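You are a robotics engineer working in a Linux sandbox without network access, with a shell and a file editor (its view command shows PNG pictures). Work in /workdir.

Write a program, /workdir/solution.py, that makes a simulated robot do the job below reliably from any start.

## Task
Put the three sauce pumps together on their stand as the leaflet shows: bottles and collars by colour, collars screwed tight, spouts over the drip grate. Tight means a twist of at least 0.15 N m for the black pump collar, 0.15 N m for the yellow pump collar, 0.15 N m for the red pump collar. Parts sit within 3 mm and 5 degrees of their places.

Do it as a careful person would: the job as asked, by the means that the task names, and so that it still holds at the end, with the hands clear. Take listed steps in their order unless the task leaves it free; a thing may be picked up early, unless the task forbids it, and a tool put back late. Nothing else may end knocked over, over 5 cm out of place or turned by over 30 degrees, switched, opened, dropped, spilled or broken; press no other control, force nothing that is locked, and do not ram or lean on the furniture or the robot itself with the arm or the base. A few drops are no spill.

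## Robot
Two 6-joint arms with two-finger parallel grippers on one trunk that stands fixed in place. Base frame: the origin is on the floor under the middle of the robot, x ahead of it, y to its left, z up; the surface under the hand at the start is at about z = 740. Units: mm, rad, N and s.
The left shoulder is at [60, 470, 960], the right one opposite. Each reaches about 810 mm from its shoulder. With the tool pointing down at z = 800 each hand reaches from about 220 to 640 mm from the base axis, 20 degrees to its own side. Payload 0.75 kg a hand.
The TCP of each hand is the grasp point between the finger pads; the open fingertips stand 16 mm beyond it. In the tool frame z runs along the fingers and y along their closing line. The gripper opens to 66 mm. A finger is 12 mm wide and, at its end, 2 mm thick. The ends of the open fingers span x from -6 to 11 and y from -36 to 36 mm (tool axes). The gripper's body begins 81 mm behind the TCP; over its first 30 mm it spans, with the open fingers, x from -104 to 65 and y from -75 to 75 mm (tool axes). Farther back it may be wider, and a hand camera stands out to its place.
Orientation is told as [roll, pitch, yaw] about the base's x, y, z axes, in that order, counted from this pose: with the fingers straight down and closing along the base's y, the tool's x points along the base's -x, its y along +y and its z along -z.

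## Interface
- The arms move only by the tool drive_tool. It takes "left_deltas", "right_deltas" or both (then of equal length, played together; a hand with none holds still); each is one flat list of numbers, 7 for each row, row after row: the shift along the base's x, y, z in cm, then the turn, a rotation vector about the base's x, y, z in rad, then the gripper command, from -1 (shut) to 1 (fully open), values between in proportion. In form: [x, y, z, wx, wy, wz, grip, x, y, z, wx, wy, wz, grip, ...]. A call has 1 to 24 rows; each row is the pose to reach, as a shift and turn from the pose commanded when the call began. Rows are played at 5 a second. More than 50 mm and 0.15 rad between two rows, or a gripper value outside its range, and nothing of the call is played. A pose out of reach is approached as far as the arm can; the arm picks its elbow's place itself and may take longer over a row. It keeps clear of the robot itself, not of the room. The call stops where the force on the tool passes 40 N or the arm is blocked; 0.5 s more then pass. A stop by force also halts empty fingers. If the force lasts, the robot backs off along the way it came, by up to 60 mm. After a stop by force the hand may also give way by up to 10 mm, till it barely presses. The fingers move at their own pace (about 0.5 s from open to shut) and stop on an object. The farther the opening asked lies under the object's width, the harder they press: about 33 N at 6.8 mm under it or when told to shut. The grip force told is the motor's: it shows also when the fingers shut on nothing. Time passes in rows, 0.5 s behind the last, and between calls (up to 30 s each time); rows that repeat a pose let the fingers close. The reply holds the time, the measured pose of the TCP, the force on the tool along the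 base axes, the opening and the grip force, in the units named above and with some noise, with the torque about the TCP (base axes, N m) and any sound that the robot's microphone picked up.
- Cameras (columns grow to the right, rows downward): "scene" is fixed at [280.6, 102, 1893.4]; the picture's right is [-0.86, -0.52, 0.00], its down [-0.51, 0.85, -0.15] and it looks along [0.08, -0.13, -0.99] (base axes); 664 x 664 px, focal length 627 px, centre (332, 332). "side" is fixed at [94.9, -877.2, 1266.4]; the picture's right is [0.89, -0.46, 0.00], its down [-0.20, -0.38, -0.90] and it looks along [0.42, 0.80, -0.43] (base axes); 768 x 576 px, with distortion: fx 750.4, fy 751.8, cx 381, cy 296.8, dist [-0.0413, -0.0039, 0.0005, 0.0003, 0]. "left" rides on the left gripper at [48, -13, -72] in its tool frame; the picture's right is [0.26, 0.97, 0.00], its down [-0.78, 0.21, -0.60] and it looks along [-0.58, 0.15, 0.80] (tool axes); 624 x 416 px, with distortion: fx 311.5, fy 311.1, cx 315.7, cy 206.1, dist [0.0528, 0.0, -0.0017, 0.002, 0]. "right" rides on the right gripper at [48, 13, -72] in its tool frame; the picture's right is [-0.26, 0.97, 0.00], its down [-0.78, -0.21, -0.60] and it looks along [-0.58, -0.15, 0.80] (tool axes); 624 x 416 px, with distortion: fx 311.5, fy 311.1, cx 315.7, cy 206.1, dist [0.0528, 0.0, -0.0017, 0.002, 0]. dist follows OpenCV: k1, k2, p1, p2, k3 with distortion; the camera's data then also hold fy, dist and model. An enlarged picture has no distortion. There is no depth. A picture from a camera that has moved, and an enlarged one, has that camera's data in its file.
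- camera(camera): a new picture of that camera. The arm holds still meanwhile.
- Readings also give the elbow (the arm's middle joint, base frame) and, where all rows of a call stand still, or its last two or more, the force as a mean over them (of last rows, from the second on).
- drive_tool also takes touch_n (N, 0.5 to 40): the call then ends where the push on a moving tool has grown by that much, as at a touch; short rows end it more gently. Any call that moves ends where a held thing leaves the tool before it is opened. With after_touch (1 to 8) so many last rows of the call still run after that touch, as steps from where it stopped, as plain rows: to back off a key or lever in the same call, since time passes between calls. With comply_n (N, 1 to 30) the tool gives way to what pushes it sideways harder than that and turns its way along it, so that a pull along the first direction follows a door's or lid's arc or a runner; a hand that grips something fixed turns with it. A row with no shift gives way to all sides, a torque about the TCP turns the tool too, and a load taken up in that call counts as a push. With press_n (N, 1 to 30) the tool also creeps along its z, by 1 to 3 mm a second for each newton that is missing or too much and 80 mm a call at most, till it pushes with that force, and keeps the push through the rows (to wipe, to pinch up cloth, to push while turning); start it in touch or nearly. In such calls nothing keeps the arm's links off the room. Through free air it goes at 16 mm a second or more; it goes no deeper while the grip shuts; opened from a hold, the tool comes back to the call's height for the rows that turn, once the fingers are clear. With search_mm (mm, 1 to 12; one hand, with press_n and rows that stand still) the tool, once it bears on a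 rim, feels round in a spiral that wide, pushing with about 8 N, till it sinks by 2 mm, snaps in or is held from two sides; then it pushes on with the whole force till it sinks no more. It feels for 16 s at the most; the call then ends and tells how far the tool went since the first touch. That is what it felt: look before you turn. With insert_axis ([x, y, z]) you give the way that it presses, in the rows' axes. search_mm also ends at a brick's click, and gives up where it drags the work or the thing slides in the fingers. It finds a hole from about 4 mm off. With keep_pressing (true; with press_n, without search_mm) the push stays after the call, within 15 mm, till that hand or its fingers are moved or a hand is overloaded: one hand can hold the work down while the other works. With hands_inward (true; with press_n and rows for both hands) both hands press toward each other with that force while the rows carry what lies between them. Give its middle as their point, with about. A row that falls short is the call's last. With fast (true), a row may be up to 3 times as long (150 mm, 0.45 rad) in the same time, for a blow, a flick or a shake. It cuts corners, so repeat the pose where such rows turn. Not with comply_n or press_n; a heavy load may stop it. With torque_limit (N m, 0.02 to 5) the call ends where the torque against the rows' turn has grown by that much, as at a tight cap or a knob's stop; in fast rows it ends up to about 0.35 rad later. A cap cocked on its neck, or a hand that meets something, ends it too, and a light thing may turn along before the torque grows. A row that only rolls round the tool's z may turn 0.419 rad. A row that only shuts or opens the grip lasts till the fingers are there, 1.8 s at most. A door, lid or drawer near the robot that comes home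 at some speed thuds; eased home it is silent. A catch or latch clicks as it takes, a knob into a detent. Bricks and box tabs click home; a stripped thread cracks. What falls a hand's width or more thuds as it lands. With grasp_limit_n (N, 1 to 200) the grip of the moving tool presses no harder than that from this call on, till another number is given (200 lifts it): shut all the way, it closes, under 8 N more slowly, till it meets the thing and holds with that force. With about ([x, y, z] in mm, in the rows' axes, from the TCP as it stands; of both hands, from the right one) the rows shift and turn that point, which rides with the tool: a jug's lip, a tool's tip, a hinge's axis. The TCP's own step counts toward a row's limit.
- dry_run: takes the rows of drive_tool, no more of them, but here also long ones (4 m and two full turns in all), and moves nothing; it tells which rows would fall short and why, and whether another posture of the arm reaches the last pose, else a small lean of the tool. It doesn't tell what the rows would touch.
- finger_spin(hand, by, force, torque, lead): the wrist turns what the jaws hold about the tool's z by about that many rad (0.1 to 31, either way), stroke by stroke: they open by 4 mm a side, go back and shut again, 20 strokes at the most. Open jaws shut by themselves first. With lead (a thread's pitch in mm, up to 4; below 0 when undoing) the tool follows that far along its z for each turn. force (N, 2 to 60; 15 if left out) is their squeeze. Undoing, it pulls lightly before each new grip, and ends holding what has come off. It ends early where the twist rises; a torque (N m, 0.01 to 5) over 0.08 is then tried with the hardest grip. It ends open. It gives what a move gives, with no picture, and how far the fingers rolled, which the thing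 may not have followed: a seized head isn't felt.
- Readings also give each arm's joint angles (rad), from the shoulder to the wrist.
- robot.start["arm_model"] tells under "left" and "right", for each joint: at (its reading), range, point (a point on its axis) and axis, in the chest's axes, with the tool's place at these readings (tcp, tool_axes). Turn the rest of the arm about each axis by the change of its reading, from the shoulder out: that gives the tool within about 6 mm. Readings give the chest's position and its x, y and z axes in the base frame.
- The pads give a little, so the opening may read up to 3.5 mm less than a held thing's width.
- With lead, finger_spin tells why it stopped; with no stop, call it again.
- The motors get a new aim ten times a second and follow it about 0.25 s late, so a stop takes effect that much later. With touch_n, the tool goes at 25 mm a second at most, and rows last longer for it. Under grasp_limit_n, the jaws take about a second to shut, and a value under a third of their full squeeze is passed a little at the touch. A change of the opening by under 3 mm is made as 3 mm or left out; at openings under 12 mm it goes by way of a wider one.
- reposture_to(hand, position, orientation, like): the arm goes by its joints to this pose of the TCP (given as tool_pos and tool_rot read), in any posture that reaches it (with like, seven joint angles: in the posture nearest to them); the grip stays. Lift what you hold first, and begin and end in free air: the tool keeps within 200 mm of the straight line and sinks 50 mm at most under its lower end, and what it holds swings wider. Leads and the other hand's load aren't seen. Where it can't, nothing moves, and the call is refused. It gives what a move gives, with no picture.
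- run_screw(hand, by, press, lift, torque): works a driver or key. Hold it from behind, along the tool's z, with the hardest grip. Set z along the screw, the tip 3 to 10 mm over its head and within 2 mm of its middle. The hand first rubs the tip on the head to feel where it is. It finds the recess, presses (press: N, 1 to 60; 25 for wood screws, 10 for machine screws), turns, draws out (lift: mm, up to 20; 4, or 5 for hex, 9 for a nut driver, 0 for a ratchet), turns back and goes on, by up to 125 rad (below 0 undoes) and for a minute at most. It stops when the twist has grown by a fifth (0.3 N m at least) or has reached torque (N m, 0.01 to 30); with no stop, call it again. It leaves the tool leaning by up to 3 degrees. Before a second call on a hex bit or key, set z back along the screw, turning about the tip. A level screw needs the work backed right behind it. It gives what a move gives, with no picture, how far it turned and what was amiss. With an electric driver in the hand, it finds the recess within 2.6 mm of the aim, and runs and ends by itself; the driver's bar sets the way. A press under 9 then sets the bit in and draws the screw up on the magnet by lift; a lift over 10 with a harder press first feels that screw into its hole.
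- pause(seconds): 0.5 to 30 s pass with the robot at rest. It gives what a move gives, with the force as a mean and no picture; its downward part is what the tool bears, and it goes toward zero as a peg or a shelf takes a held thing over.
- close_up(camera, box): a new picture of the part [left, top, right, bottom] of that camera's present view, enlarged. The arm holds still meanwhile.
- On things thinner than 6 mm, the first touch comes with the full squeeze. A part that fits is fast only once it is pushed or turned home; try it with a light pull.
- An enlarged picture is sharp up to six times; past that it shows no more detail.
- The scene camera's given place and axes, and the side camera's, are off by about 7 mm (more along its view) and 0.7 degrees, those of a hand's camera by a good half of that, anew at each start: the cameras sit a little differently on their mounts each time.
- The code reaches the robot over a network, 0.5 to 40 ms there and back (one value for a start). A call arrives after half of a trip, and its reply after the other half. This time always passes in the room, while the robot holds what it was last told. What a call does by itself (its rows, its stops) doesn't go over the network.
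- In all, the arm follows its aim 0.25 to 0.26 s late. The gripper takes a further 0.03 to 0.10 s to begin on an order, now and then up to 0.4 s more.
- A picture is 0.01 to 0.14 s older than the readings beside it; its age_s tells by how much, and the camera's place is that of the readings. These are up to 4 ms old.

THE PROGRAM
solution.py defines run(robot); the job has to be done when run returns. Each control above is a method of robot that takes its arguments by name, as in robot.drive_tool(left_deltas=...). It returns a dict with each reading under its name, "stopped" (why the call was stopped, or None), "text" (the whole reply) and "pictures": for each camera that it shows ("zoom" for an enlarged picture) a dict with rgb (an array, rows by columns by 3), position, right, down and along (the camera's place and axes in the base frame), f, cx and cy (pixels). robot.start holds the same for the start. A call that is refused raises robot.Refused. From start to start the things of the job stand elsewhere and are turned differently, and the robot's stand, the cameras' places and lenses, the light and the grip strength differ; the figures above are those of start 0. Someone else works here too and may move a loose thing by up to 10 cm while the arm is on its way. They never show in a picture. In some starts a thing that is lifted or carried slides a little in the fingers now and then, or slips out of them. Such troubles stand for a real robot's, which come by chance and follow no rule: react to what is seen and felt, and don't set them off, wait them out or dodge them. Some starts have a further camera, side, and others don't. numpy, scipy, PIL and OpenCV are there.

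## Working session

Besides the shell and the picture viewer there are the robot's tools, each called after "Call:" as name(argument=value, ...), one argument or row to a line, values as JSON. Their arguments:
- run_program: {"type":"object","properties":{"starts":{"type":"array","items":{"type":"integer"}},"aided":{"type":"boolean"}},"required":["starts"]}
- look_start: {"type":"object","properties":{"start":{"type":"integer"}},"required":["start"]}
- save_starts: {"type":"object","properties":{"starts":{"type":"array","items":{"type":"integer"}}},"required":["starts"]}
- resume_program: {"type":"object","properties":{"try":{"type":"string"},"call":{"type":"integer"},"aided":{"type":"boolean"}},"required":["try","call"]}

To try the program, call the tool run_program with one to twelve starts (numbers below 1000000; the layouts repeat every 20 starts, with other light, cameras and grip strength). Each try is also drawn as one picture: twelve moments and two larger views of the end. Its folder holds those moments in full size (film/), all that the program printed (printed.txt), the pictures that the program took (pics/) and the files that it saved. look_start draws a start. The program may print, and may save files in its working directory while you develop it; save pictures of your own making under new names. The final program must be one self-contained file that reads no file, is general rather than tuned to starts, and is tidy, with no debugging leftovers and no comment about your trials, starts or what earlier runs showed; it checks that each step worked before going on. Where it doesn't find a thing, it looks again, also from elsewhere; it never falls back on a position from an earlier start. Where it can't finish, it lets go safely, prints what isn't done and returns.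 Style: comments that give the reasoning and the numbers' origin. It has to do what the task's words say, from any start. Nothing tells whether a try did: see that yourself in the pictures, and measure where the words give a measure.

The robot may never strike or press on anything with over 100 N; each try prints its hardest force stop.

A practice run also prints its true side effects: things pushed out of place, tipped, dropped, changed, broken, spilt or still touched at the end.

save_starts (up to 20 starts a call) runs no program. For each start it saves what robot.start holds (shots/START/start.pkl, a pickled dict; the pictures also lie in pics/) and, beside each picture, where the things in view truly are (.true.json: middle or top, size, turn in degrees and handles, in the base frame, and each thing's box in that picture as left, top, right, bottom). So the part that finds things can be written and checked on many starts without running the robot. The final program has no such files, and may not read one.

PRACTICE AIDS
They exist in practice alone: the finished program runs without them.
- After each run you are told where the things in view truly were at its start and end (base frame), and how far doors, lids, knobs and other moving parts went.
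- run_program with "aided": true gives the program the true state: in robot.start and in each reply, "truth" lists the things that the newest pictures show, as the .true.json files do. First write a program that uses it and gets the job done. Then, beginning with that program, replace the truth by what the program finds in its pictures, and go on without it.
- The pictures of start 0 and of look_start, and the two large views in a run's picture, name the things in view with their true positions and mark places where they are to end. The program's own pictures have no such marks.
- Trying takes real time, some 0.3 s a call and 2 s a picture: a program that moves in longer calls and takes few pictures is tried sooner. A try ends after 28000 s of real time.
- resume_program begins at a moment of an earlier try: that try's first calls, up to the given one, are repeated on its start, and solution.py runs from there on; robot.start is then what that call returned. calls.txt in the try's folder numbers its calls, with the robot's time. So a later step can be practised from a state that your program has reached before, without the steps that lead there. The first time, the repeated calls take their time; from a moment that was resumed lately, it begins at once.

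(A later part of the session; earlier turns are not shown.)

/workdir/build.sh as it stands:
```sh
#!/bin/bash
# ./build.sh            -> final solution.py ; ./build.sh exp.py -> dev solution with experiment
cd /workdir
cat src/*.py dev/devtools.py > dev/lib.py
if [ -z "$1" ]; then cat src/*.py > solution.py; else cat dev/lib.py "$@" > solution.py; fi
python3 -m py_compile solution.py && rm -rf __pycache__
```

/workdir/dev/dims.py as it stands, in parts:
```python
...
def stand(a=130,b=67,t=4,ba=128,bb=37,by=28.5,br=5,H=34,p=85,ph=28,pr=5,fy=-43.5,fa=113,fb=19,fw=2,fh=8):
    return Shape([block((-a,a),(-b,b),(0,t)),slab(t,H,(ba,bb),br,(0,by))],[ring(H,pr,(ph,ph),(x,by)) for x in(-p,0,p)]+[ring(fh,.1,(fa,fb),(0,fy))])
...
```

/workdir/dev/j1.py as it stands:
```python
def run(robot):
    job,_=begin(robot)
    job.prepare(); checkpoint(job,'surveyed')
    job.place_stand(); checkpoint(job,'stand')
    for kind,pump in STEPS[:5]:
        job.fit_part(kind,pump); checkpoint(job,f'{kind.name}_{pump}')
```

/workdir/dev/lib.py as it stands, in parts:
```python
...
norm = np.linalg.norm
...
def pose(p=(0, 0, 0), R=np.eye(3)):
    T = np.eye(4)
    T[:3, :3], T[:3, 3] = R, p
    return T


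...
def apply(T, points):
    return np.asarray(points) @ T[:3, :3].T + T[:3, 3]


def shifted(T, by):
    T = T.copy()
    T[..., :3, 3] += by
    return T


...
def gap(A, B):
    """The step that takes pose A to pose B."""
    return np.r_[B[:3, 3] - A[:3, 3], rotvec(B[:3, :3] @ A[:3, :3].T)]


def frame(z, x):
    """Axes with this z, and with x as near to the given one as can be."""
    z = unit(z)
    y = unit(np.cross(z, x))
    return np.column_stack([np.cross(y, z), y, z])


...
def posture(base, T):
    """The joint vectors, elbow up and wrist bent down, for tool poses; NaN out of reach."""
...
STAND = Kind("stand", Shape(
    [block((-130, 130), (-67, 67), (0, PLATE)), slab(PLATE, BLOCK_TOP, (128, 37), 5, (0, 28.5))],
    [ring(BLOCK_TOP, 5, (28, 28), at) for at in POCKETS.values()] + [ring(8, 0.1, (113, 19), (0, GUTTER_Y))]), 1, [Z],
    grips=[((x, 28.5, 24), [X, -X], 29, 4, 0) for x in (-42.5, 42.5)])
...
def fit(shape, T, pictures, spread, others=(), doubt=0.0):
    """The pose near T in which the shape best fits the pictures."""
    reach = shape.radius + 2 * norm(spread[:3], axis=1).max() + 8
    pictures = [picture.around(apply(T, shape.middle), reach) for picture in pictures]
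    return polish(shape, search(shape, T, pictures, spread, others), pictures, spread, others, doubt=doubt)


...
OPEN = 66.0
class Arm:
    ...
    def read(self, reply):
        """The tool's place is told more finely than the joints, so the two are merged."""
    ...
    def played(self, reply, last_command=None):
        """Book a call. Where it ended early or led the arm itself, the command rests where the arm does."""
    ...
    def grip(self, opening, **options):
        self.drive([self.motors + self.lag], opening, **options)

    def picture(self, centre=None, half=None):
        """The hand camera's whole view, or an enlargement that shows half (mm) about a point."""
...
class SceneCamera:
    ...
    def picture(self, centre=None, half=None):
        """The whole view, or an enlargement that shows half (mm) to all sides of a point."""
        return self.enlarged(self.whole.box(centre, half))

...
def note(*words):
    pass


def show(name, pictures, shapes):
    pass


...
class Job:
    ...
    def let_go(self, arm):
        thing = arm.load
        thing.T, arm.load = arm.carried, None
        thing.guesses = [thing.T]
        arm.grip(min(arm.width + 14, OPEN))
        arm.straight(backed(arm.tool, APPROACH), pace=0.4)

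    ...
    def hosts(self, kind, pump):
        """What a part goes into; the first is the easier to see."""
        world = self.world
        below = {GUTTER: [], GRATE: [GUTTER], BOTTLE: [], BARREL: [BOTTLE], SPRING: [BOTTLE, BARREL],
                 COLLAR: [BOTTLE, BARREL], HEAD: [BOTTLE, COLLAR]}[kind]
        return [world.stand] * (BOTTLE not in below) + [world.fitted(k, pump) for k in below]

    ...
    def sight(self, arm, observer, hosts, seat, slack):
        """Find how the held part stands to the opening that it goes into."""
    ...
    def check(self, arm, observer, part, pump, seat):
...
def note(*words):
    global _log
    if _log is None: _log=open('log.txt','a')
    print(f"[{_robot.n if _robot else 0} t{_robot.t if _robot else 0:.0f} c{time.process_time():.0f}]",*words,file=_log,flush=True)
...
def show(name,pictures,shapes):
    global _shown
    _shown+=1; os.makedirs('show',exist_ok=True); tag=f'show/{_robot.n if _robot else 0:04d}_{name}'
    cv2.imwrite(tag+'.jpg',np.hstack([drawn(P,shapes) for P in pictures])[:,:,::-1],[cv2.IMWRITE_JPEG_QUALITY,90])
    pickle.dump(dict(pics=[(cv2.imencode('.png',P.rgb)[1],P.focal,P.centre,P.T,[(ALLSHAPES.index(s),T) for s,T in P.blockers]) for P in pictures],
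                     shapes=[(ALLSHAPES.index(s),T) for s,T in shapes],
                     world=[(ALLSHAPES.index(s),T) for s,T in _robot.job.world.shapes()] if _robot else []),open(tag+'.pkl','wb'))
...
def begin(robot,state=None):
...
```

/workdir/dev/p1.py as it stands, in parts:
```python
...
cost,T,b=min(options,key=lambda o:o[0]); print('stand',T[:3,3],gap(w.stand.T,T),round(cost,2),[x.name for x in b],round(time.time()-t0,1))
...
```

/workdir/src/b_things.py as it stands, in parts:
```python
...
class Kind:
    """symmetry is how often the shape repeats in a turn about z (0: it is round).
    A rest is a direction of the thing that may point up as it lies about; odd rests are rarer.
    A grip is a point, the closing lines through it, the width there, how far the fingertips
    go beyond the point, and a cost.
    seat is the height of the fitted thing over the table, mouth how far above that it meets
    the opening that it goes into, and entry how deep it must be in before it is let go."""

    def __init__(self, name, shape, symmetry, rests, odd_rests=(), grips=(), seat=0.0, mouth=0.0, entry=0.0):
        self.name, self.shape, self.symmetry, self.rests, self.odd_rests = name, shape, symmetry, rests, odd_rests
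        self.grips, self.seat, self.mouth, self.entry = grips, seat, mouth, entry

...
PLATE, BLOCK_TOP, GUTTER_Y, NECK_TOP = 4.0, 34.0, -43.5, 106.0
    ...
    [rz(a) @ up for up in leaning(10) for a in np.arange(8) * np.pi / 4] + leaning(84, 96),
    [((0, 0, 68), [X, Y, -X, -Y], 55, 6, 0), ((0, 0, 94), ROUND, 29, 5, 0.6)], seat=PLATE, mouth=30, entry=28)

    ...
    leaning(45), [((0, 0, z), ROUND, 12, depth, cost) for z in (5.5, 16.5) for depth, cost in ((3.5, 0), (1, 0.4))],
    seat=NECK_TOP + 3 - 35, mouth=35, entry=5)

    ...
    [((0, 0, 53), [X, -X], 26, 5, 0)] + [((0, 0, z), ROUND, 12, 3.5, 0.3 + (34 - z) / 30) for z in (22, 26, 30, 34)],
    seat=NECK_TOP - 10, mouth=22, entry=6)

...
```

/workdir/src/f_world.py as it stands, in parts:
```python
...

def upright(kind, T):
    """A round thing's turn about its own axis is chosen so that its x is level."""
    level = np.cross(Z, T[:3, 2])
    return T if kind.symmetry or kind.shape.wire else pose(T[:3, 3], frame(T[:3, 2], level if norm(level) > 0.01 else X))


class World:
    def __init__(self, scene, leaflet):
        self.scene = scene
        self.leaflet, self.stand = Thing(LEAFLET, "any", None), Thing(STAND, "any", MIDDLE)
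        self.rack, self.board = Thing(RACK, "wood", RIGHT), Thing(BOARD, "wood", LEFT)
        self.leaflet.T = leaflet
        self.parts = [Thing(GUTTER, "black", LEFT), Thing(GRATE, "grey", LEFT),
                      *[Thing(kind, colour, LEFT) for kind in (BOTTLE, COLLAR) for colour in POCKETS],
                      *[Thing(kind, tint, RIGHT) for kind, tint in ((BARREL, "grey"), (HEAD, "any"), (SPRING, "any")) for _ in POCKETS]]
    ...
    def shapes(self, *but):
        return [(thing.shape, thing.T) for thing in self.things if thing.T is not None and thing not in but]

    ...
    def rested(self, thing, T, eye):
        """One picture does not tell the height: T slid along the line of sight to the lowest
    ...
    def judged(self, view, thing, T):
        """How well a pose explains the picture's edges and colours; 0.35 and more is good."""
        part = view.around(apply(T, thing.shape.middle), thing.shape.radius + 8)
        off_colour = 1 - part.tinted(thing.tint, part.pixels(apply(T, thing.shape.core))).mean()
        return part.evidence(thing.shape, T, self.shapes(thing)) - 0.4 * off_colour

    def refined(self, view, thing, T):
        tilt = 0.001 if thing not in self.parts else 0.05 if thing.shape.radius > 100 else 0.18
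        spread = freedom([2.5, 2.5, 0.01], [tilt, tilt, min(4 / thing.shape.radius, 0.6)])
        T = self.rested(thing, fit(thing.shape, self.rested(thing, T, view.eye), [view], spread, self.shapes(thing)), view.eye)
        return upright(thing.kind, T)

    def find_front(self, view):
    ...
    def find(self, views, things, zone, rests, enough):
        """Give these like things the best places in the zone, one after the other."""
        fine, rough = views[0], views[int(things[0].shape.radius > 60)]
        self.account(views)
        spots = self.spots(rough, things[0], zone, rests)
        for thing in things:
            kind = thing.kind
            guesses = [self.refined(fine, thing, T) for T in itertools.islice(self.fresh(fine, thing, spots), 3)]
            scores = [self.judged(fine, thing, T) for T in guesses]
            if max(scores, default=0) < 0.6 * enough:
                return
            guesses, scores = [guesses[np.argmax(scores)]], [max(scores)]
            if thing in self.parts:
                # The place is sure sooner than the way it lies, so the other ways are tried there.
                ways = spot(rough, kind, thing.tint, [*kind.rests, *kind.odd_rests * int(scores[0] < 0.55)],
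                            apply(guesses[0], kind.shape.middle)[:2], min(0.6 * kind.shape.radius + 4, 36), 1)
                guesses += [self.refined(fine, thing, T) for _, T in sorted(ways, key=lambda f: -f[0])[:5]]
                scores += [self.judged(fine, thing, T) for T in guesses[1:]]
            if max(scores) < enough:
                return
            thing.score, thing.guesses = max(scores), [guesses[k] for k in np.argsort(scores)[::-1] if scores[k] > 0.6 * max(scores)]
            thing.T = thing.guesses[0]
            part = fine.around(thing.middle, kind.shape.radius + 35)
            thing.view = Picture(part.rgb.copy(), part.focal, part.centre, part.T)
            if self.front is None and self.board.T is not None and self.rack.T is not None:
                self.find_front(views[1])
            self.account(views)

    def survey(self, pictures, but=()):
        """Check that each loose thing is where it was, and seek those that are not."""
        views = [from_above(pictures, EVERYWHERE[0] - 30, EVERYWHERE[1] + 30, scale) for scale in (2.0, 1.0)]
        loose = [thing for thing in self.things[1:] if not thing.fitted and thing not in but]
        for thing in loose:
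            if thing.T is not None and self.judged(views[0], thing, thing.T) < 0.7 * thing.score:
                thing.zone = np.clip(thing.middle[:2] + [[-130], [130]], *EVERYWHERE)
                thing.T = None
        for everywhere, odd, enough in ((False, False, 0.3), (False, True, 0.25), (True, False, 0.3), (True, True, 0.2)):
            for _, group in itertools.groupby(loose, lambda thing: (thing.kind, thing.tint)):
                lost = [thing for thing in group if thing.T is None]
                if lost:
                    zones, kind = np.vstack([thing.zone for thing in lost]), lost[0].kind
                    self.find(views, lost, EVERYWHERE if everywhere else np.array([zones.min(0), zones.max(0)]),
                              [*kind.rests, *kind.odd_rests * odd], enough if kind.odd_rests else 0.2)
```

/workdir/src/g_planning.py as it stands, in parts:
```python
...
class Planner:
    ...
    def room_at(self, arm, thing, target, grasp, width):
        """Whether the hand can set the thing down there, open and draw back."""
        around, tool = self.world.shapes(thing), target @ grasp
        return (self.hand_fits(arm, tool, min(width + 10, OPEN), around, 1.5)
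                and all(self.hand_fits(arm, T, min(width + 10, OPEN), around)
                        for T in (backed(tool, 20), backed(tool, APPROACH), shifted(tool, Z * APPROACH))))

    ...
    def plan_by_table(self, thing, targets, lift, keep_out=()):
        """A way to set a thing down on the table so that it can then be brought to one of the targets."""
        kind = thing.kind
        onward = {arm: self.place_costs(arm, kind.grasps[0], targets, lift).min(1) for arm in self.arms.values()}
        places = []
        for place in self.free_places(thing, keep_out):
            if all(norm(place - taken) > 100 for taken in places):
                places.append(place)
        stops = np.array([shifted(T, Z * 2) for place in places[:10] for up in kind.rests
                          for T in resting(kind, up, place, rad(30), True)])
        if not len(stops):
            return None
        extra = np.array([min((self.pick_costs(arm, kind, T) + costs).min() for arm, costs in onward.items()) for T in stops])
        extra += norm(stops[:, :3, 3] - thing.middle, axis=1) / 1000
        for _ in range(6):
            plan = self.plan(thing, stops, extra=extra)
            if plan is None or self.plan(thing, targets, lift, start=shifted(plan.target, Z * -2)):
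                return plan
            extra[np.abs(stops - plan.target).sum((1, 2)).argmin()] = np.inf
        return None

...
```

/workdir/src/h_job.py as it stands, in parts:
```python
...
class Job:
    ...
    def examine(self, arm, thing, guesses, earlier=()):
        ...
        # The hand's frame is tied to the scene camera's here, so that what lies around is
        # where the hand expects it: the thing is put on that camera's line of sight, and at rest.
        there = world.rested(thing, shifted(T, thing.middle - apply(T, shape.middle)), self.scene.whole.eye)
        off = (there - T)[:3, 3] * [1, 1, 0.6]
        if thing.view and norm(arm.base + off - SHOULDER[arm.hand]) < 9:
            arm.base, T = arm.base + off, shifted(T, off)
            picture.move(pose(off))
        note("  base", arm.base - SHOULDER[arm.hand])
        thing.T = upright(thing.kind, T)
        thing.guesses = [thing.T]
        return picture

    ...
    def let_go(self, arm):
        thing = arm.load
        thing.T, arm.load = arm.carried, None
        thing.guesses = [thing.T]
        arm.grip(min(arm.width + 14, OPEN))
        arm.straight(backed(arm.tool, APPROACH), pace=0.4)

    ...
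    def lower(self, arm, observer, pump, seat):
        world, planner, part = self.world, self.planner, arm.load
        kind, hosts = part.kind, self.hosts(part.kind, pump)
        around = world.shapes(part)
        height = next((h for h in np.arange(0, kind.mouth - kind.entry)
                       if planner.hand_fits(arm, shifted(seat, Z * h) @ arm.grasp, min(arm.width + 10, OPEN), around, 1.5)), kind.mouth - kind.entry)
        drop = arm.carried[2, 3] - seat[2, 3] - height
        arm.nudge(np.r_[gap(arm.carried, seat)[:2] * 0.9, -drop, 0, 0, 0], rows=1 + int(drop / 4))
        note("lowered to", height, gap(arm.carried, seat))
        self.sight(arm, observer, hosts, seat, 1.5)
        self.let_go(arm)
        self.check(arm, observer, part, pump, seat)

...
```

```bash
cd /workdir; python3 - <<'EOF'
p='/workdir/src/f_world.py'; s=open(p).read()
old=s[s.index('def upright('):s.index('class World')]
s=s.replace(old,'''def levelled(kind, T):
    """A lying round thing's turn about its own axis is chosen so that its x is level."""
    level = np.cross(Z, T[:3, 2])
    return T if kind.symmetry or norm(level) < 0.3 else pose(T[:3, 3], frame(T[:3, 2], level))


''')
s=s.replace('''        T = self.rested(thing, fit(thing.shape, self.rested(thing, T, view.eye), [view], spread, self.shapes(thing)), view.eye)
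        return upright(thing.kind, T)
''','''        return self.rested(thing, fit(thing.shape, self.rested(thing, T, view.eye), [view], spread, self.shapes(thing)), view.eye)
''')
s=s.replace("thing.T = thing.guesses[0]","thing.T = levelled(kind, thing.guesses[0])")
s=s.replace("if thing.T is not None and self.judged(views[0], thing, thing.T) < 0.7 * thing.score:","if thing.T is not None and self.judged(views[0], thing, thing.guesses[0]) < 0.7 * thing.score:")
open(p,'w').write(s)
p='/workdir/src/h_job.py'; s=open(p).read()
s=s.replace('''        thing.T = upright(thing.kind, T)
        thing.guesses = [thing.T]''','''        thing.T, thing.guesses = levelled(thing.kind, T), [T]''')
s=s.replace("min(arm.width + 10, OPEN)","min(arm.width + 8, OPEN)").replace("around, 1.5)","around)")
s=s.replace("arm.grip(min(arm.width + 14, OPEN))","arm.grip(min(arm.width + 10, OPEN))")
open(p,'w').write(s)
p='/workdir/src/g_planning.py'; s=open(p).read()
s=s.replace("min(width + 10, OPEN), around, 1.5)","min(width + 8, OPEN), around)").replace("min(width + 10, OPEN)","min(width + 8, OPEN)")
s=s.replace("[shifted(T, Z * 2) for place in places[:10] for up in kind.rests","[shifted(levelled(kind, T), Z * 2) for place in places[:10] for up in kind.rests[:kind.flat]")
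open(p,'w').write(s)
p='/workdir/src/b_things.py'; s=open(p).read()
s=s.replace("grips=(), seat=0.0, mouth=0.0, entry=0.0):","grips=(), flat=1, seat=0.0, mouth=0.0, entry=0.0):")
s=s.replace("self.grips, self.seat, self.mouth, self.entry = grips, seat, mouth, entry","self.grips, self.flat, self.seat, self.mouth, self.entry = grips, flat, seat, mouth, entry")
s=s.replace("odd rests are rarer.","odd rests are rarer.\n    The first rests, flat in number, are those on the bare table.")
s=s.replace("seat=PLATE, mouth=30","flat=2, seat=PLATE, mouth=30").replace("seat=NECK_TOP + 3 - 35","flat=2, seat=NECK_TOP + 3 - 35").replace("seat=NECK_TOP - 10","flat=2, seat=NECK_TOP - 10")
open(p,'w').write(s)
EOF
./build.sh dev/j1.py; python3 dev/p1.py 5 | grep -E "gutter|barrel"
```

```text
gutter None left c0.43 pick tilt 11 place tilt 10 open 56/36 at 12  0.2  
barrel black right c1.42 pick tilt 11 place tilt 80 open 40.0/20.0 at 76  0.5  
barrel yellow right c1.88 pick tilt 11 place tilt 80 open 40.0/20.0 at 76  0.1  
barrel red right c1.82 pick tilt 31 place tilt 34 open 40.0/20.0 at 76 TABLE [ 649.02 -257.76  753.02] [ 562.58 -492.44  749.19] 3.3 {('opening_for', True): 2, ('room_at', True): 2} [0.97 0.23 0.01]
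```

Call:
run_program(
  starts=[0,5],
  aided=true,
)

```text
start 0: the program crashed; ended at 73 s after 43 calls; force stops 0; side effects: none; picture: runs/016_start0/film.png
truly, at the start (base frame, mm): sauce stand middle [502.0, 7.0, 757.0], turned -91.0 degrees; black sauce bottle middle [572.0, 291.0, 799.0], turned -92.0 degrees; pump barrel middle [642.0, -202.0, 754.0], turned -56.0 degrees; pump spring middle [430.0, -352.0, 759.0], turned -127.0 degrees; pump head middle [379.0, -163.0, 752.0], turned -61.0 degrees; yellow sauce bottle middle [664.0, 252.0, 795.0], turned -102.0 degrees; pump barrel middle [623.0, -329.0, 757.0], turned -71.0 degrees; pump spring middle [280.0, -244.0, 746.0], turned -83.0 degrees; pump head middle [312.0, -326.0, 752.0], turned 69.0 degrees; red sauce bottle middle [599.0, 379.0, 799.0], turned 132.0 degrees; pump barrel middle [612.0, -424.0, 758.0], turned 17.0 degrees; pump spring middle [324.0, -268.0, 759.0], turned -80.0 degrees; pump head middle [448.0, -262.0, 755.0], turned 173.0 degrees; drip gutter middle [429.0, 344.0, 756.0], turned 91.0 degrees; drip grate middle [351.0, 300.0, 758.0], turned -92.0 degrees; black pump collar middle [491.0, 181.0, 760.0], turned -15.0 degrees
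truly, at the end (base frame, mm): sauce stand middle [502.0, 7.0, 757.0], turned -91.0 degrees; black sauce bottle middle [572.0, 291.0, 799.0], turned -92.0 degrees; pump barrel middle [642.0, -202.0, 754.0], turned -56.0 degrees; pump spring middle [430.0, -352.0, 759.0], turned -127.0 degrees; pump head middle [379.0, -163.0, 752.0], turned -61.0 degrees; yellow sauce bottle middle [664.0, 252.0, 795.0], turned -102.0 degrees; pump barrel middle [623.0, -329.0, 757.0], turned -71.0 degrees; pump spring middle [280.0, -244.0, 746.0], turned -83.0 degrees; pump head middle [312.0, -326.0, 752.0], turned 69.0 degrees; red sauce bottle middle [599.0, 379.0, 799.0], turned 132.0 degrees; pump barrel middle [612.0, -424.0, 758.0], turned 17.0 degrees; pump spring middle [324.0, -268.0, 759.0], turned -80.0 degrees; pump head middle [448.0, -262.0, 755.0], turned 173.0 degrees; drip gutter middle [429.0, 344.0, 756.0], turned 91.0 degrees; drip grate middle [351.0, 300.0, 758.0], turned -92.0 degrees; black pump collar middle [491.0, 181.0, 760.0], turned -15.0 degrees
Traceback (most recent call last):
  File "solution.py", line 1951, in run
    job.place_stand(); checkpoint(job,'stand')
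    ~~~~~~~~~~~~~~~^^
  File "solution.py", line 1696, in place_stand
    self.regrasp(part, None, 0, self.corridor(T))
    ~~~~~~~~~~~~^^^^^^^^^^^^^^^^^^^^^^^^^^^^^^^^^
  File "solution.py", line 1824, in regrasp
    plan = self.planner.plan_by_table(part, targets, lift, keep_out)
  File "solution.py", line 1447, in plan_by_table
    onward = {arm: self.place_costs(arm, kind.grasps[0], targets, lift).min(1) for arm in self.arms.values()}
                   ~~~~~~~~~~~~~~~~^^^^^^^^^^^^^^^^^^^^^^^^^^^^^^^^^^^^
  File "solution.py", line 1404, in place_costs
    tools = targets @ grasps[:, None]
            ~~~~~~~~^~~~~~~~~~~~~~~~~
ValueError: matmul: Input operand 0 does not have enough dimensions (has 0, gufunc core with signature (n?,k),(k,m?)->(n?,m?) requires 1)

start 5: the program crashed; ended at 193 s after 146 calls; force stops 0; side effects: pumps bottle0 is still touched; picture: runs/016_start5/film.png
truly, at the start (base frame, mm): sauce stand middle [497.0, -22.0, 757.0], turned -91.0 degrees; black sauce bottle middle [651.0, 333.0, 795.0], turned -136.0 degrees; pump barrel middle [605.0, -419.0, 758.0], turned 22.0 degrees; pump spring middle [336.0, -131.0, 751.0], turned 105.0 degrees; pump head middle [494.0, -397.0, 775.0], turned -168.0 degrees; yellow sauce bottle middle [609.0, 223.0, 799.0], turned 4.0 degrees; pump barrel middle [644.0, -335.0, 749.0], turned -2.0 degrees; pump spring middle [502.0, -185.0, 759.0], turned 91.0 degrees; pump head middle [397.0, -405.0, 757.0], turned -82.0 degrees; red sauce bottle middle [558.0, 398.0, 799.0], turned -89.0 degrees; pump barrel middle [641.0, -255.0, 753.0], turned 103.0 degrees; pump spring middle [444.0, -262.0, 759.0], turned -35.0 degrees; pump head middle [362.0, -183.0, 753.0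], turned -116.0 degrees; drip gutter middle [404.0, 311.0, 756.0], turned -89.0 degrees; drip grate middle [337.0, 311.0, 758.0], turned -89.0 degrees; black pump collar middle [478.0, 248.0, 760.0], turned -176.0 degrees
truly, at the end (base frame, mm): sauce stand middle [375.0, 20.0, 757.0], turned -90.0 degrees; black sauce bottle middle [409.0, 103.0, 848.0], turned -179.0 degrees; pump barrel middle [605.0, -419.0, 758.0], turned 22.0 degrees; pump spring middle [336.0, -131.0, 751.0], turned 105.0 degrees; pump head middle [494.0, -397.0, 775.0], turned -168.0 degrees; yellow sauce bottle middle [609.0, 223.0, 799.0], turned 4.0 degrees; pump barrel middle [644.0, -335.0, 749.0], turned -2.0 degrees; pump spring middle [502.0, -185.0, 759.0], turned 91.0 degrees; pump head middle [397.0, -405.0, 757.0], turned -82.0 degrees; red sauce bottle middle [558.0, 398.0, 799.0], turned -89.0 degrees; pump barrel middle [641.0, -255.0, 753.0], turned 103.0 degrees; pump spring middle [444.0, -262.0, 759.0], turned -35.0 degrees; pump head middle [362.0, -183.0, 753.0], turned -116.0 degrees; drip gutter middle [335.0, 18.0, 759.0], turned -91.0 degrees; drip grate middle [334.0, 19.0, 772.0], turned -91.0 degrees; black pump collar middle [478.0, 248.0, 760.0], turned -176.0 degrees
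Traceback (most recent call last):
  File "solution.py", line 1953, in run
    job.fit_part(kind,pump); checkpoint(job,f'{kind.name}_{pump}')
    ~~~~~~~~~~~~^^^^^^^^^^^
  File "solution.py", line 1851, in fit_part
    self.insert(plan.arm, pump)
    ~~~~~~~~~~~^^^^^^^^^^^^^^^^
  File "solution.py", line 1787, in insert
    self.sight(arm, observer, hosts, seat, 3)
    ~~~~~~~~~~^^^^^^^^^^^^^^^^^^^^^^^^^^^^^^^
  File "solution.py", line 1755, in sight
    self.register(looker, pictures[-1], hosts, [(part.shape, arm.carried)])
    ~~~~~~~~~~~~~^^^^^^^^^^^^^^^^^^^^^^^^^^^^^^^^^^^^^^^^^^^^^^^^^^^^^^^^^^
  File "solution.py", line 1742, in register
    raise Trouble(f"the {host.name} is not where it was")
<run_path>.Trouble: the stand is not where it was
```

```bash
cd /workdir
cat runs/016_start5/log.txt; ls runs/016_start5/show; head -5 runs/016_start0/log.txt
```

```text
[37 t38 c35] survey [('stand', np.float64(0.74)), ('rack', np.float64(0.71)), ('board', np.float64(0.45)), ('gutter', np.float64(0.57)), ('grate', np.float64(0.8)), ('black bottle', np.float64(0.36)), ('yellow bottle', np.float64(0.57)), ('red bottle', np.float64(0.55)), ('black collar', np.float64(0.82)), ('yellow collar', np.float64(0.85)), ('red collar', np.float64(0.87)), ('barrel', np.float64(0.63)), ('barrel', np.float64(0.59)), ('barrel', np.float64(0.52)), ('head', np.float64(0.4)), ('head', np.float64(0.41)), ('head', np.float64(0.37)), ('spring', np.float64(0.72)), ('spring', np.float64(0.68)), ('spring', np.float64(0.61))]
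[37 t38 c35] CHECKPOINT surveyed 37
[37 t38 c35] stand to [364.62  26.62 740.03] [-140.    50.     0.     0.    -0.     0.1] 1.7866068747318506 []
[40 t74 c36] examine stand [np.float64(0.86)] [ 0.42  0.46  4.69  0.   -0.    0.  ]
[40 t74 c36]   base [-0.52 -0.49 -2.43]
[40 t74 c36] take stand right cost 0.26 tool [529.86 -66.55 778.16] [ 0.34 -0.   -0.94] grasp [42.5  26.28 35.96] 49
[42 t78 c36] examine stand [np.float64(0.67)] [-0.63  0.96  0.75 -0.   -0.   -0.  ]
[42 t78 c36]   both [-0.69  0.48  0.84 -0.    0.   -0.  ]
[42 t78 c36]   base [ 0.58 -0.74 -4.16]
[47 t83 c36]   miss [ 0.89  1.25  2.89  0.   -0.   -0.  ]
[48 t84 c36]   width 28.8 of 29
[66 t97 c40] survey [('stand', np.float64(0.8)), ('rack', np.float64(0.71)), ('board', np.float64(0.45)), ('gutter', np.float64(0.57)), ('grate', np.float64(0.8)), ('black bottle', np.float64(0.36)), ('yellow bottle', np.float64(0.57)), ('red bottle', np.float64(0.55)), ('black collar', np.float64(0.82)), ('yellow collar', np.float64(0.85)), ('red collar', np.float64(0.87)), ('barrel', np.float64(0.63)), ('barrel', np.float64(0.59)), ('barrel', np.float64(0.52)), ('head', np.float64(0.4)), ('head', np.float64(0.41)), ('head', np.float64(0.37)), ('spring', np.float64(0.72)), ('spring', np.float64(0.68)), ('spring', np.float64(0.61))]
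[66 t97 c40] stand at [381.89  18.78 740.26] -1.5708383065797986
[66 t97 c40] CHECKPOINT stand 66
[66 t97 c40] plans [('left', np.float64(0.44))]
[68 t105 c41] examine gutter [np.float64(0.48), np.float64(0.49)] [ 0.87 -1.54 -0.41 -0.02  0.01  0.  ]
[68 t105 c41]   base [-1.23  0.24  1.72]
[68 t105 c41] take gutter left cost 0.41 tool [408.15 304.75 774.76] [ 0.1   0.15 -0.98] grasp [ 4.05  0.   23.47] 56
[71 t111 c41] examine gutter [np.float64(0.51)] [-0.36 -1.45 -1.37  0.03  0.    0.  ]
[71 t111 c41]   both [-0.43 -1.38 -1.57  0.02  0.02  0.  ]
[71 t111 c41]   base [-0.73  2.55  1.66]
[76 t116 c41]   miss [0.65 0.15 0.88 0.   0.   0.  ]
[77 t117 c41]   width 35.8 of 36
[81 t128 c42]   register left stand 0.65 [ 0.55 -1.98 -2.8 ]
[82 t128 c42]   register right stand 0.62 [-1.75 -0.34  0.74]
[82 t128 c42] sight gutter [0.47 0.62] in hand [-1.15  3.07  1.64  0.    0.02  0.  ] to seat [ -3.38  -0.45 -22.01] tilt [0.02 0.02]
[86 t130 c42]   register left stand 0.57 [ 0.2   0.11 -0.37]
[87 t130 c43]   register right stand 0.57 [-0.59  1.91 -1.1 ]
[87 t130 c43] sight gutter [0.44 0.64] in hand [-0.01  1.14 -0.12  0.   -0.   -0.  ] to seat [-0.75 -1.03 -9.95] tilt [-0.01 -0.01]
[91 t133 c43]   register left stand 0.64 [-0.17  0.14  0.14]
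[92 t133 c43]   register right stand 0.57 [ 0.13 -0.12  0.09]
[92 t133 c43] sight gutter [0.45 0.58] in hand [ 0.09 -0.33 -0.32  0.    0.   -0.  ] to seat [-0.49  2.24 -7.82] tilt [-0.  0.]
[96 t135 c43]   register left stand 0.62 [-1.3  -0.1   1.93]
[97 t135 c43]   register right stand 0.59 [ 0.4  -2.13  1.89]
[97 t135 c43] sight gutter [0.45 0.63] in hand [ 0.48 -0.44 -1.45 -0.01 -0.   -0.01] to seat [-0.93  1.35 -8.7 ] tilt [-0.    0.01]
[97 t135 c43] CHECKPOINT above 97
[98 t137 c43] lowered to 0 [-1.53  2.13 -7.86  0.02  0.01  0.01]
[99 t137 c43]   register left stand 0.57 [ 1.09 -0.35 -1.45]
[100 t137 c43]   register right stand 0.62 [-0.44  2.17 -1.95]
[100 t137 c44] sight gutter [0.51 0.59] in hand [-0.26  0.38  1.15  0.01 -0.    0.01] to seat [-3.54  3.01 -7.31] tilt [-0.01  0.01]
[103 t140 c44]   register left stand 0.7 [ 0.41  0.47 -0.39]
[104 t140 c44]   register right stand 0.65 [ 0.15 -0.19  0.22]
[104 t140 c44] check gutter [0.26 0.6 ] [ 1.5  -0.51  2.45  0.   -0.04 -0.  ]
[104 t140 c44] CHECKPOINT gutter_None 104
[104 t140 c44] plans [('left', np.float64(0.07))]
[106 t143 c44] examine grate [np.float64(0.69), np.float64(0.68)] [ 0.61 -0.3   1.02 -0.01  0.01  0.  ]
[106 t143 c44]   base [-0.64  1.13 -2.05]
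[106 t143 c44] take grate left cost 0.1 tool [343.26 307.52 773.14] [-0.02 -0.   -1.  ] grasp [ 2.  0. 24.] 28
[108 t146 c44] examine grate [np.float64(0.55)] [-0.55  0.47  1.54  0.02 -0.07  0.  ]
[108 t146 c45]   both [-0.22  0.24  1.3   0.02 -0.07  0.  ]
[108 t146 c45]   base [ 0.24  0.53 -2.03]
[112 t150 c45]   miss [ 0.51  0.6   0.18 -0.   -0.01  0.  ]
[113 t151 c45]   width 9.0 of 8
[116 t155 c46]   register left stand 0.74 [-0.28 -0.19  0.57]
[116 t155 c46]   register left gutter 0.2 [-0.09  0.   -0.  ]
[116 t155 c46] sight grate [0.6] in hand [-1.38  1.02 -0.88 -0.   -0.01  0.  ] to seat [ -1.48   0.19 -25.  ] tilt [-0.01  0.02]
[120 t159 c46]   register left stand 0.72 [ 0.12  0.2  -0.1 ]
[120 t159 c46]   register left gutter 0.54 [-0.26  0.   -0.03]
[120 t159 c46] sight grate [0.68] in hand [ 0.12  0.1   0.08 -0.   -0.01  0.  ] to seat [ -1.05   1.47 -14.04] tilt [-0.01  0.  ]
[124 t161 c46]   register left stand 0.72 [ 0.25 -0.08 -0.22]
[124 t161 c46]   register left gutter 0.57 [0.12 0.   0.64]
[124 t161 c46] sight grate [0.68] in hand [ 0.16  0.36  0.09  0.02 -0.    0.01] to seat [ -1.4    1.11 -10.99] tilt [-0.01 -0.03]
[128 t163 c46]   register left stand 0.72 [-0.27 -0.08 -0.2 ]
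[128 t163 c46]   register left gutter 0.47 [-0.24 -0.    0.62]
[128 t163 c46] sight grate [0.67] in hand [ 0.26  0.54  0.9   0.02 -0.02 -0.  ] to seat [-1.62  1.13 -8.07] tilt [-0.02 -0.01]
[128 t163 c46] CHECKPOINT above 128
[129 t164 c46] lowered to 0 [-0.19  0.23 -7.97 -0.    0.02  0.  ]
[130 t164 c46]   register left stand 0.69 [ 0.4  -0.1  -0.99]
[130 t164 c46]   register left gutter 0.36 [-0.51 -0.   -0.09]
[130 t164 c46] sight grate [0.67] in hand [ 0.06  0.07 -0.1   0.01 -0.02 -0.  ] to seat [-1.52  1.2  -6.83] tilt [-0.04 -0.01]
[133 t167 c46]   register left stand 0.77 [0.92 0.1  0.27]
[133 t167 c46]   register left gutter 0.44 [-0.59  0.37 -1.24]
[133 t167 c46] check grate [0.64] [ 1.44 -0.16  8.    0.02 -0.05 -0.  ]
[133 t167 c47] CHECKPOINT grate_None 133
[133 t167 c48] plans [('left', np.float64(0.46))]
[135 t173 c49] examine black bottle [np.float64(0.53), np.float64(0.56), np.float64(0.56), np.float64(0.55), np.float64(0.26), np.float64(0.23)] [-17.12 -16.43   0.27   0.01   0.03   1.57]
[135 t173 c49]   base [-0.2   0.75 -2.81]
[135 t173 c49] take black bottle left cost 0.78 tool [658.33 334.72 821.61] [ 0.21 -0.38 -0.9 ] grasp [ 3.27  0.   77.66] 66.0
[137 t179 c49] examine black bottle [np.float64(0.54)] [1.34 0.37 1.24 0.03 0.   0.01]
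[137 t179 c49]   both [1.09 0.64 1.26 0.04 0.01 0.01]
[137 t179 c49]   base [-1.92  1.54 -3.14]
[142 t185 c49]   miss [-2.26  1.4  -8.6   0.    0.02 -0.  ]
[143 t186 c49]   width 54.1 of 55.0
[146 t192 c50]   register left stand 0.0 [ 0.12  0.11 -0.23]
0040_examine.jpg
0040_examine.pkl
0042_examine.jpg
0042_examine.pkl
0068_examine.jpg
0068_examine.pkl
0071_examine.jpg
0071_examine.pkl
0082_sight.jpg
0082_sight.pkl
0087_sight.jpg
0087_sight.pkl
0092_sight.jpg
0092_sight.pkl
0097_sight.jpg
0097_sight.pkl
0100_sight.jpg
0100_sight.pkl
0104_check.jpg
0104_check.pkl
0106_examine.jpg
0106_examine.pkl
0108_examine.jpg
0108_examine.pkl
0116_sight.jpg
0116_sight.pkl
0120_sight.jpg
0120_sight.pkl
0124_sight.jpg
0124_sight.pkl
0128_sight.jpg
0128_sight.pkl
0130_sight.jpg
0130_sight.pkl
0133_check.jpg
0133_check.pkl
0135_examine.jpg
0135_examine.pkl
0137_examine.jpg
0137_examine.pkl
[41 t44 c27] survey [('stand', np.float64(0.75)), ('rack', np.float64(0.72)), ('board', np.float64(0.57)), ('gutter', np.float64(0.59)), ('grate', np.float64(0.81)), ('black bottle', np.float64(0.56)), ('yellow bottle', np.float64(0.49)), ('red bottle', np.float64(0.52)), ('black collar', np.float64(0.74)), ('yellow collar', np.float64(0.82)), ('red collar', np.float64(0.81)), ('barrel', np.float64(0.65)), ('barrel', np.float64(0.61)), ('barrel', np.float64(0.61)), ('head', np.float64(0.49)), ('head', np.float64(0.43)), ('head', np.float64(0.4)), ('spring', np.float64(0.79)), ('spring', np.float64(0.68)), ('spring', np.float64(0.53))]
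[41 t44 c27] CHECKPOINT surveyed 41
[41 t44 c28] stand to [366.05 -27.4  740.05] [-140.  -40.    0.    0.    0.    0.] 2.9560219778561034 ['head']
[43 t73 c29] examine head [np.float64(0.31), np.float64(0.32), np.float64(0.38), np.float64(0.35), np.float64(0.28), np.float64(0.12)] [ 0.32 -1.45 -4.19 -0.   -0.12  0.04]
[43 t73 c29]   base [-0.23  1.22  1.27]
```

```bash
cd /workdir; grep drive_tool runs/016_start5/trace.txt | sed -n '18,75p' | cut -c1-200
```

```text
#47 t82.7 drive_tool {'right_deltas': 1} r:[523.3, -71.5, 773.0] F[-4.4, -4.7, 2.2] w49.0  []
#48 t83.6 drive_tool {'right_deltas': 1} r:[523.0, -70.6, 773.1] F[-9.7, -8.5, 1.8] w28.8  []
#49 t87.2 drive_tool {'right_deltas': 15} r:[403.3, -28.4, 773.7] F[18.5, 17.2, -11.1] w29.4  []
#50 t88.1 drive_tool {'right_deltas': 1} r:[396.8, -23.0, 777.2] F[13.2, 15.6, -7.5] w40.0  []
#51 t89.6 drive_tool {'right_deltas': 5} r:[383.0, -21.6, 827.1] F[8.5, 14.5, -5.5] w39.4  []
#52 t95.0 drive_tool {'right_deltas': 24} r:[300.8, -695.1, 1043.2] F[10.2, -7.4, 3.7] w39.4  []
#53 t96.9 drive_tool {'right_deltas': 7} r:[124.9, -692.8, 1072.0] F[4.4, -10.5, 4.8] w39.4  []
#67 t104.8 drive_tool {'left_deltas': 15} l:[401.3, 413.7, 878.1] F[2.4, 1.2, 5.7] w65.9  []
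#69 t110.5 drive_tool {'left_deltas': 24} l:[405.5, 309.6, 814.6] F[-6.1, 4.3, 3.4] w56.0  []
#70 t111.2 drive_tool {'left_deltas': 1} l:[405.1, 304.9, 815.3] F[-9.2, 6.0, 3.3] w56.0  []
#72 t112.8 drive_tool {'left_deltas': 5} l:[409.2, 306.2, 781.5] F[-8.5, 6.6, 3.5] w56.0  []
#73 t113.8 drive_tool {'left_deltas': 2} l:[407.5, 305.6, 773.1] F[-6.9, 3.8, 4.9] w56.0  []
#74 t114.5 drive_tool {'left_deltas': 1} l:[408.6, 304.3, 770.5] F[-2.0, 1.7, 4.7] w56.0  []
#75 t115.2 drive_tool {'left_deltas': 1} l:[407.9, 304.3, 769.2] F[-1.2, 2.0, 3.3] w56.0  []
#76 t115.9 drive_tool {'left_deltas': 1} l:[405.8, 305.3, 768.0] F[4.1, -2.7, 2.6] w56.0  []
#77 t117.3 drive_tool {'left_deltas': 1} l:[405.5, 305.3, 767.8] F[1.4, -1.8, 4.4] w35.8  []
#78 t118.9 drive_tool {'left_deltas': 5} l:[404.4, 301.6, 810.8] F[-0.3, 0.3, -9.0] w35.8  []
#79 t121.9 drive_tool {'left_deltas': 12} l:[339.9, 17.9, 785.0] F[-10.4, 18.3, 2.0] w35.8  []
#80 t127.8 drive_tool {'right_deltas': 23} r:[463.8, -173.6, 922.0] F[-18.3, -6.2, 2.0] w39.4  []
#83 t128.9 drive_tool {'left_deltas': 1} l:[337.0, 15.1, 781.5] F[-0.5, 2.9, 3.2] w35.8  []
#84 t129.6 drive_tool {'left_deltas': 1} l:[337.0, 17.5, 775.0] F[-3.7, 7.3, 3.6] w35.8  []
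#85 t130.3 drive_tool {'left_deltas': 1} l:[336.5, 16.2, 773.0] F[-10.4, 21.1, 2.3] w35.8  []
#88 t131.4 drive_tool {'left_deltas': 1} l:[336.3, 15.3, 771.5] F[-10.3, 19.9, 1.5] w35.8  []
#89 t132.1 drive_tool {'left_deltas': 1} l:[336.5, 13.4, 771.1] F[-1.5, 1.7, 2.1] w35.8  []
#90 t132.8 drive_tool {'left_deltas': 1} l:[336.4, 13.3, 771.0] F[-3.8, 6.6, 1.3] w35.8  []
#93 t133.8 drive_tool {'left_deltas': 1} l:[335.3, 14.7, 768.4] F[4.8, -9.8, 0.6] w35.8  []
#94 t134.6 drive_tool {'left_deltas': 1} l:[335.4, 15.0, 768.3] F[-6.6, 9.8, 1.2] w35.8  []
#95 t135.3 drive_tool {'left_deltas': 1} l:[337.5, 14.5, 771.5] F[-10.8, 18.8, 3.1] w35.8  []
#98 t136.7 drive_tool {'left_deltas': 3} l:[339.4, 13.0, 770.6] F[3.5, -3.4, 5.4] w35.8  []
#101 t137.9 drive_tool {'left_deltas': 1} l:[338.7, 13.1, 769.5] F[-2.2, 2.0, 6.0] w45.4  []
#102 t139.6 drive_tool {'left_deltas': 5} l:[340.7, 7.3, 817.3] F[-0.8, 2.1, -6.8] w45.8  []
#105 t142.8 drive_tool {'left_deltas': 10} l:[362.7, 214.7, 880.8] F[11.3, -14.7, -5.5] w45.8  []
#107 t146.0 drive_tool {'left_deltas': 12} l:[345.3, 310.7, 819.5] F[11.1, -6.9, -5.2] w27.8  []
#109 t147.7 drive_tool {'left_deltas': 5} l:[342.9, 310.5, 789.3] F[2.7, -0.2, 4.7] w27.8  []
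#110 t148.6 drive_tool {'left_deltas': 2} l:[338.2, 309.6, 778.5] F[2.9, -1.4, 5.7] w27.8  []
#111 t149.3 drive_tool {'left_deltas': 1} l:[334.9, 311.0, 772.5] F[-5.0, 3.8, 3.5] w27.8  []
#112 t150.1 drive_tool {'left_deltas': 1} l:[337.8, 308.2, 773.5] F[-7.4, 5.9, 3.5] w27.8  []
#113 t151.0 drive_tool {'left_deltas': 1} l:[338.2, 308.4, 773.4] F[-5.8, 3.8, 2.9] w9.0  []
#114 t152.5 drive_tool {'left_deltas': 5} l:[337.3, 303.8, 820.6] F[-1.4, 0.1, -9.1] w9.0  []
#115 t155.3 drive_tool {'left_deltas': 11} l:[337.8, 20.5, 802.7] F[-8.4, 14.0, 0.0] w9.0  []
#117 t157.1 drive_tool {'left_deltas': 1} l:[336.7, 20.7, 795.6] F[-9.6, 15.7, 1.4] w9.0  []
#118 t157.8 drive_tool {'left_deltas': 1} l:[337.6, 18.6, 792.3] F[-10.2, 16.9, 1.8] w9.0  []
#119 t158.6 drive_tool {'left_deltas': 1} l:[337.4, 18.5, 792.0] F[-7.5, 12.4, 2.9] w9.0  []
#121 t159.5 drive_tool {'left_deltas': 1} l:[337.2, 18.9, 789.4] F[-10.0, 16.6, 3.1] w9.0  []
#122 t160.2 drive_tool {'left_deltas': 1} l:[337.1, 18.5, 788.5] F[-9.7, 16.2, 4.3] w9.0  []
#123 t160.9 drive_tool {'left_deltas': 1} l:[337.4, 18.4, 788.2] F[-8.8, 14.5, 4.6] w9.0  []
#125 t161.8 drive_tool {'left_deltas': 1} l:[337.9, 18.4, 784.2] F[8.5, -12.7, 8.9] w9.0  []
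#126 t162.5 drive_tool {'left_deltas': 1} l:[337.8, 18.4, 784.2] F[7.6, -14.8, 6.8] w9.0  []
#127 t163.2 drive_tool {'left_deltas': 1} l:[337.6, 18.6, 784.1] F[11.2, -17.3, 5.0] w9.0  []
#129 t164.5 drive_tool {'left_deltas': 3} l:[337.6, 18.7, 783.9] F[7.6, -11.6, 11.6] w9.3  []
#131 t165.6 drive_tool {'left_deltas': 1} l:[336.7, 20.6, 780.1] F[2.8, -3.0, 4.1] w19.2  []
#132 t167.2 drive_tool {'left_deltas': 5} l:[341.7, 21.4, 828.2] F[-0.9, 0.4, -7.9] w19.2  []
#134 t173.3 drive_tool {'left_deltas': 19} l:[612.7, 293.7, 874.6] F[3.2, -2.1, 5.2] w19.2  []
#136 t179.1 drive_tool {'left_deltas': 23} l:[650.4, 351.4, 861.6] F[1.1, -0.5, 4.4] w65.9  []
#138 t180.8 drive_tool {'left_deltas': 5} l:[659.3, 334.2, 840.7] F[-21.9, 2.1, 7.1] w65.9  []
#139 t181.9 drive_tool {'left_deltas': 3} l:[656.5, 333.7, 820.2] F[6.1, -0.1, 3.9] w65.9  []
#140 t182.6 drive_tool {'left_deltas': 1} l:[652.5, 332.0, 814.0] F[-22.8, 3.7, 1.8] w65.9  []
#141 t184.0 drive_tool {'left_deltas': 4} l:[659.7, 328.9, 830.7] F[0.5, 0.8, -6.4] w65.9  []
```

```bash
cd /workdir; cat > dev/sh.py <<'EOF'
import sys,glob,cv2,numpy as np
run=sys.argv[1]; ims=[]
for n in sys.argv[2:]:
    for f in sorted(glob.glob(f'/workdir/runs/{run}/show/{int(n):04d}_*.jpg')):
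        im=cv2.imread(f)
        for k in range(0,im.shape[1],624):
            p=im[:416,k:k+624].copy(); cv2.putText(p,f.split('/')[-1][:-4],(4,16),0,.55,(255,255,255),2); ims.append(cv2.copyMakeBorder(p,0,416-p.shape[0],0,624-p.shape[1],0))
cols=2 if len(ims)<=4 else 3
while len(ims)%cols: ims.append(0*ims[0])
cv2.imwrite('/workdir/pics/a.png',np.vstack([np.hstack(ims[k:k+cols]) for k in range(0,len(ims),cols)]))
EOF
python3 dev/sh.py 016_start5 100 104 130 133
```

```text
(no output)
```

View /workdir/pics/a.png

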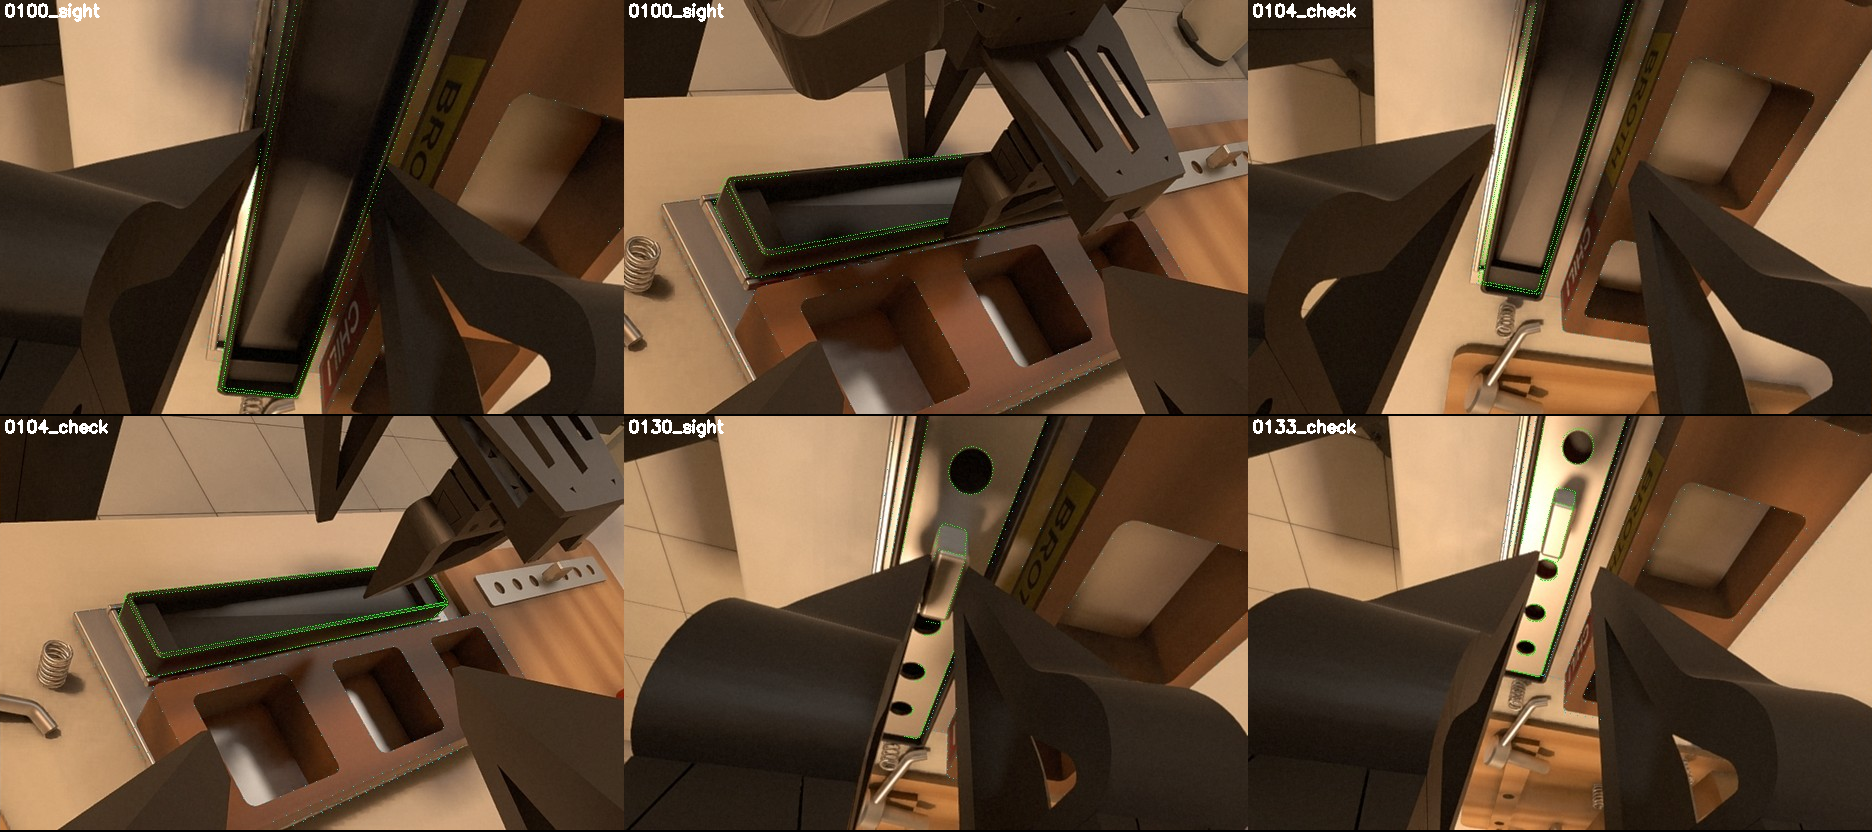

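```bash
cd /workdir; cat > dev/x1.py <<'EOF'
def run(robot):
    job,e=begin(robot,'/workdir/runs/016_start5/state/0097_above.pkl'); robot=job.robot
    arm=job.arms[e['arm']]; obs=job.arms[e['observer']]; seat=e['seat']; part=arm.load; hosts=job.hosts(part.kind,e['pump'])
    r=robot.drive_tool(left_deltas=[0,0,0,0,0,0,-1]*2,press_n=10,search_mm=4,insert_axis=[0,0,-1]); arm.played(r)
    note(r['text']); note(gap(arm.carried,seat))
    job.sight(arm,obs,hosts,seat,2)
    job.let_go(arm); job.check(arm,obs,part,None,seat)
    for p in ((-108,-62,6),(108,-62,6),(108,-25,6),(-108,-25,6)):
        P=job.picture(obs,apply(job.world.stand.T,p),20); show('zoom',[P],[(STAND.shape,job.world.stand.T)])
    job.scene.picture()
EOF
./build.sh dev/x1.py
```

```text
(no output)
```

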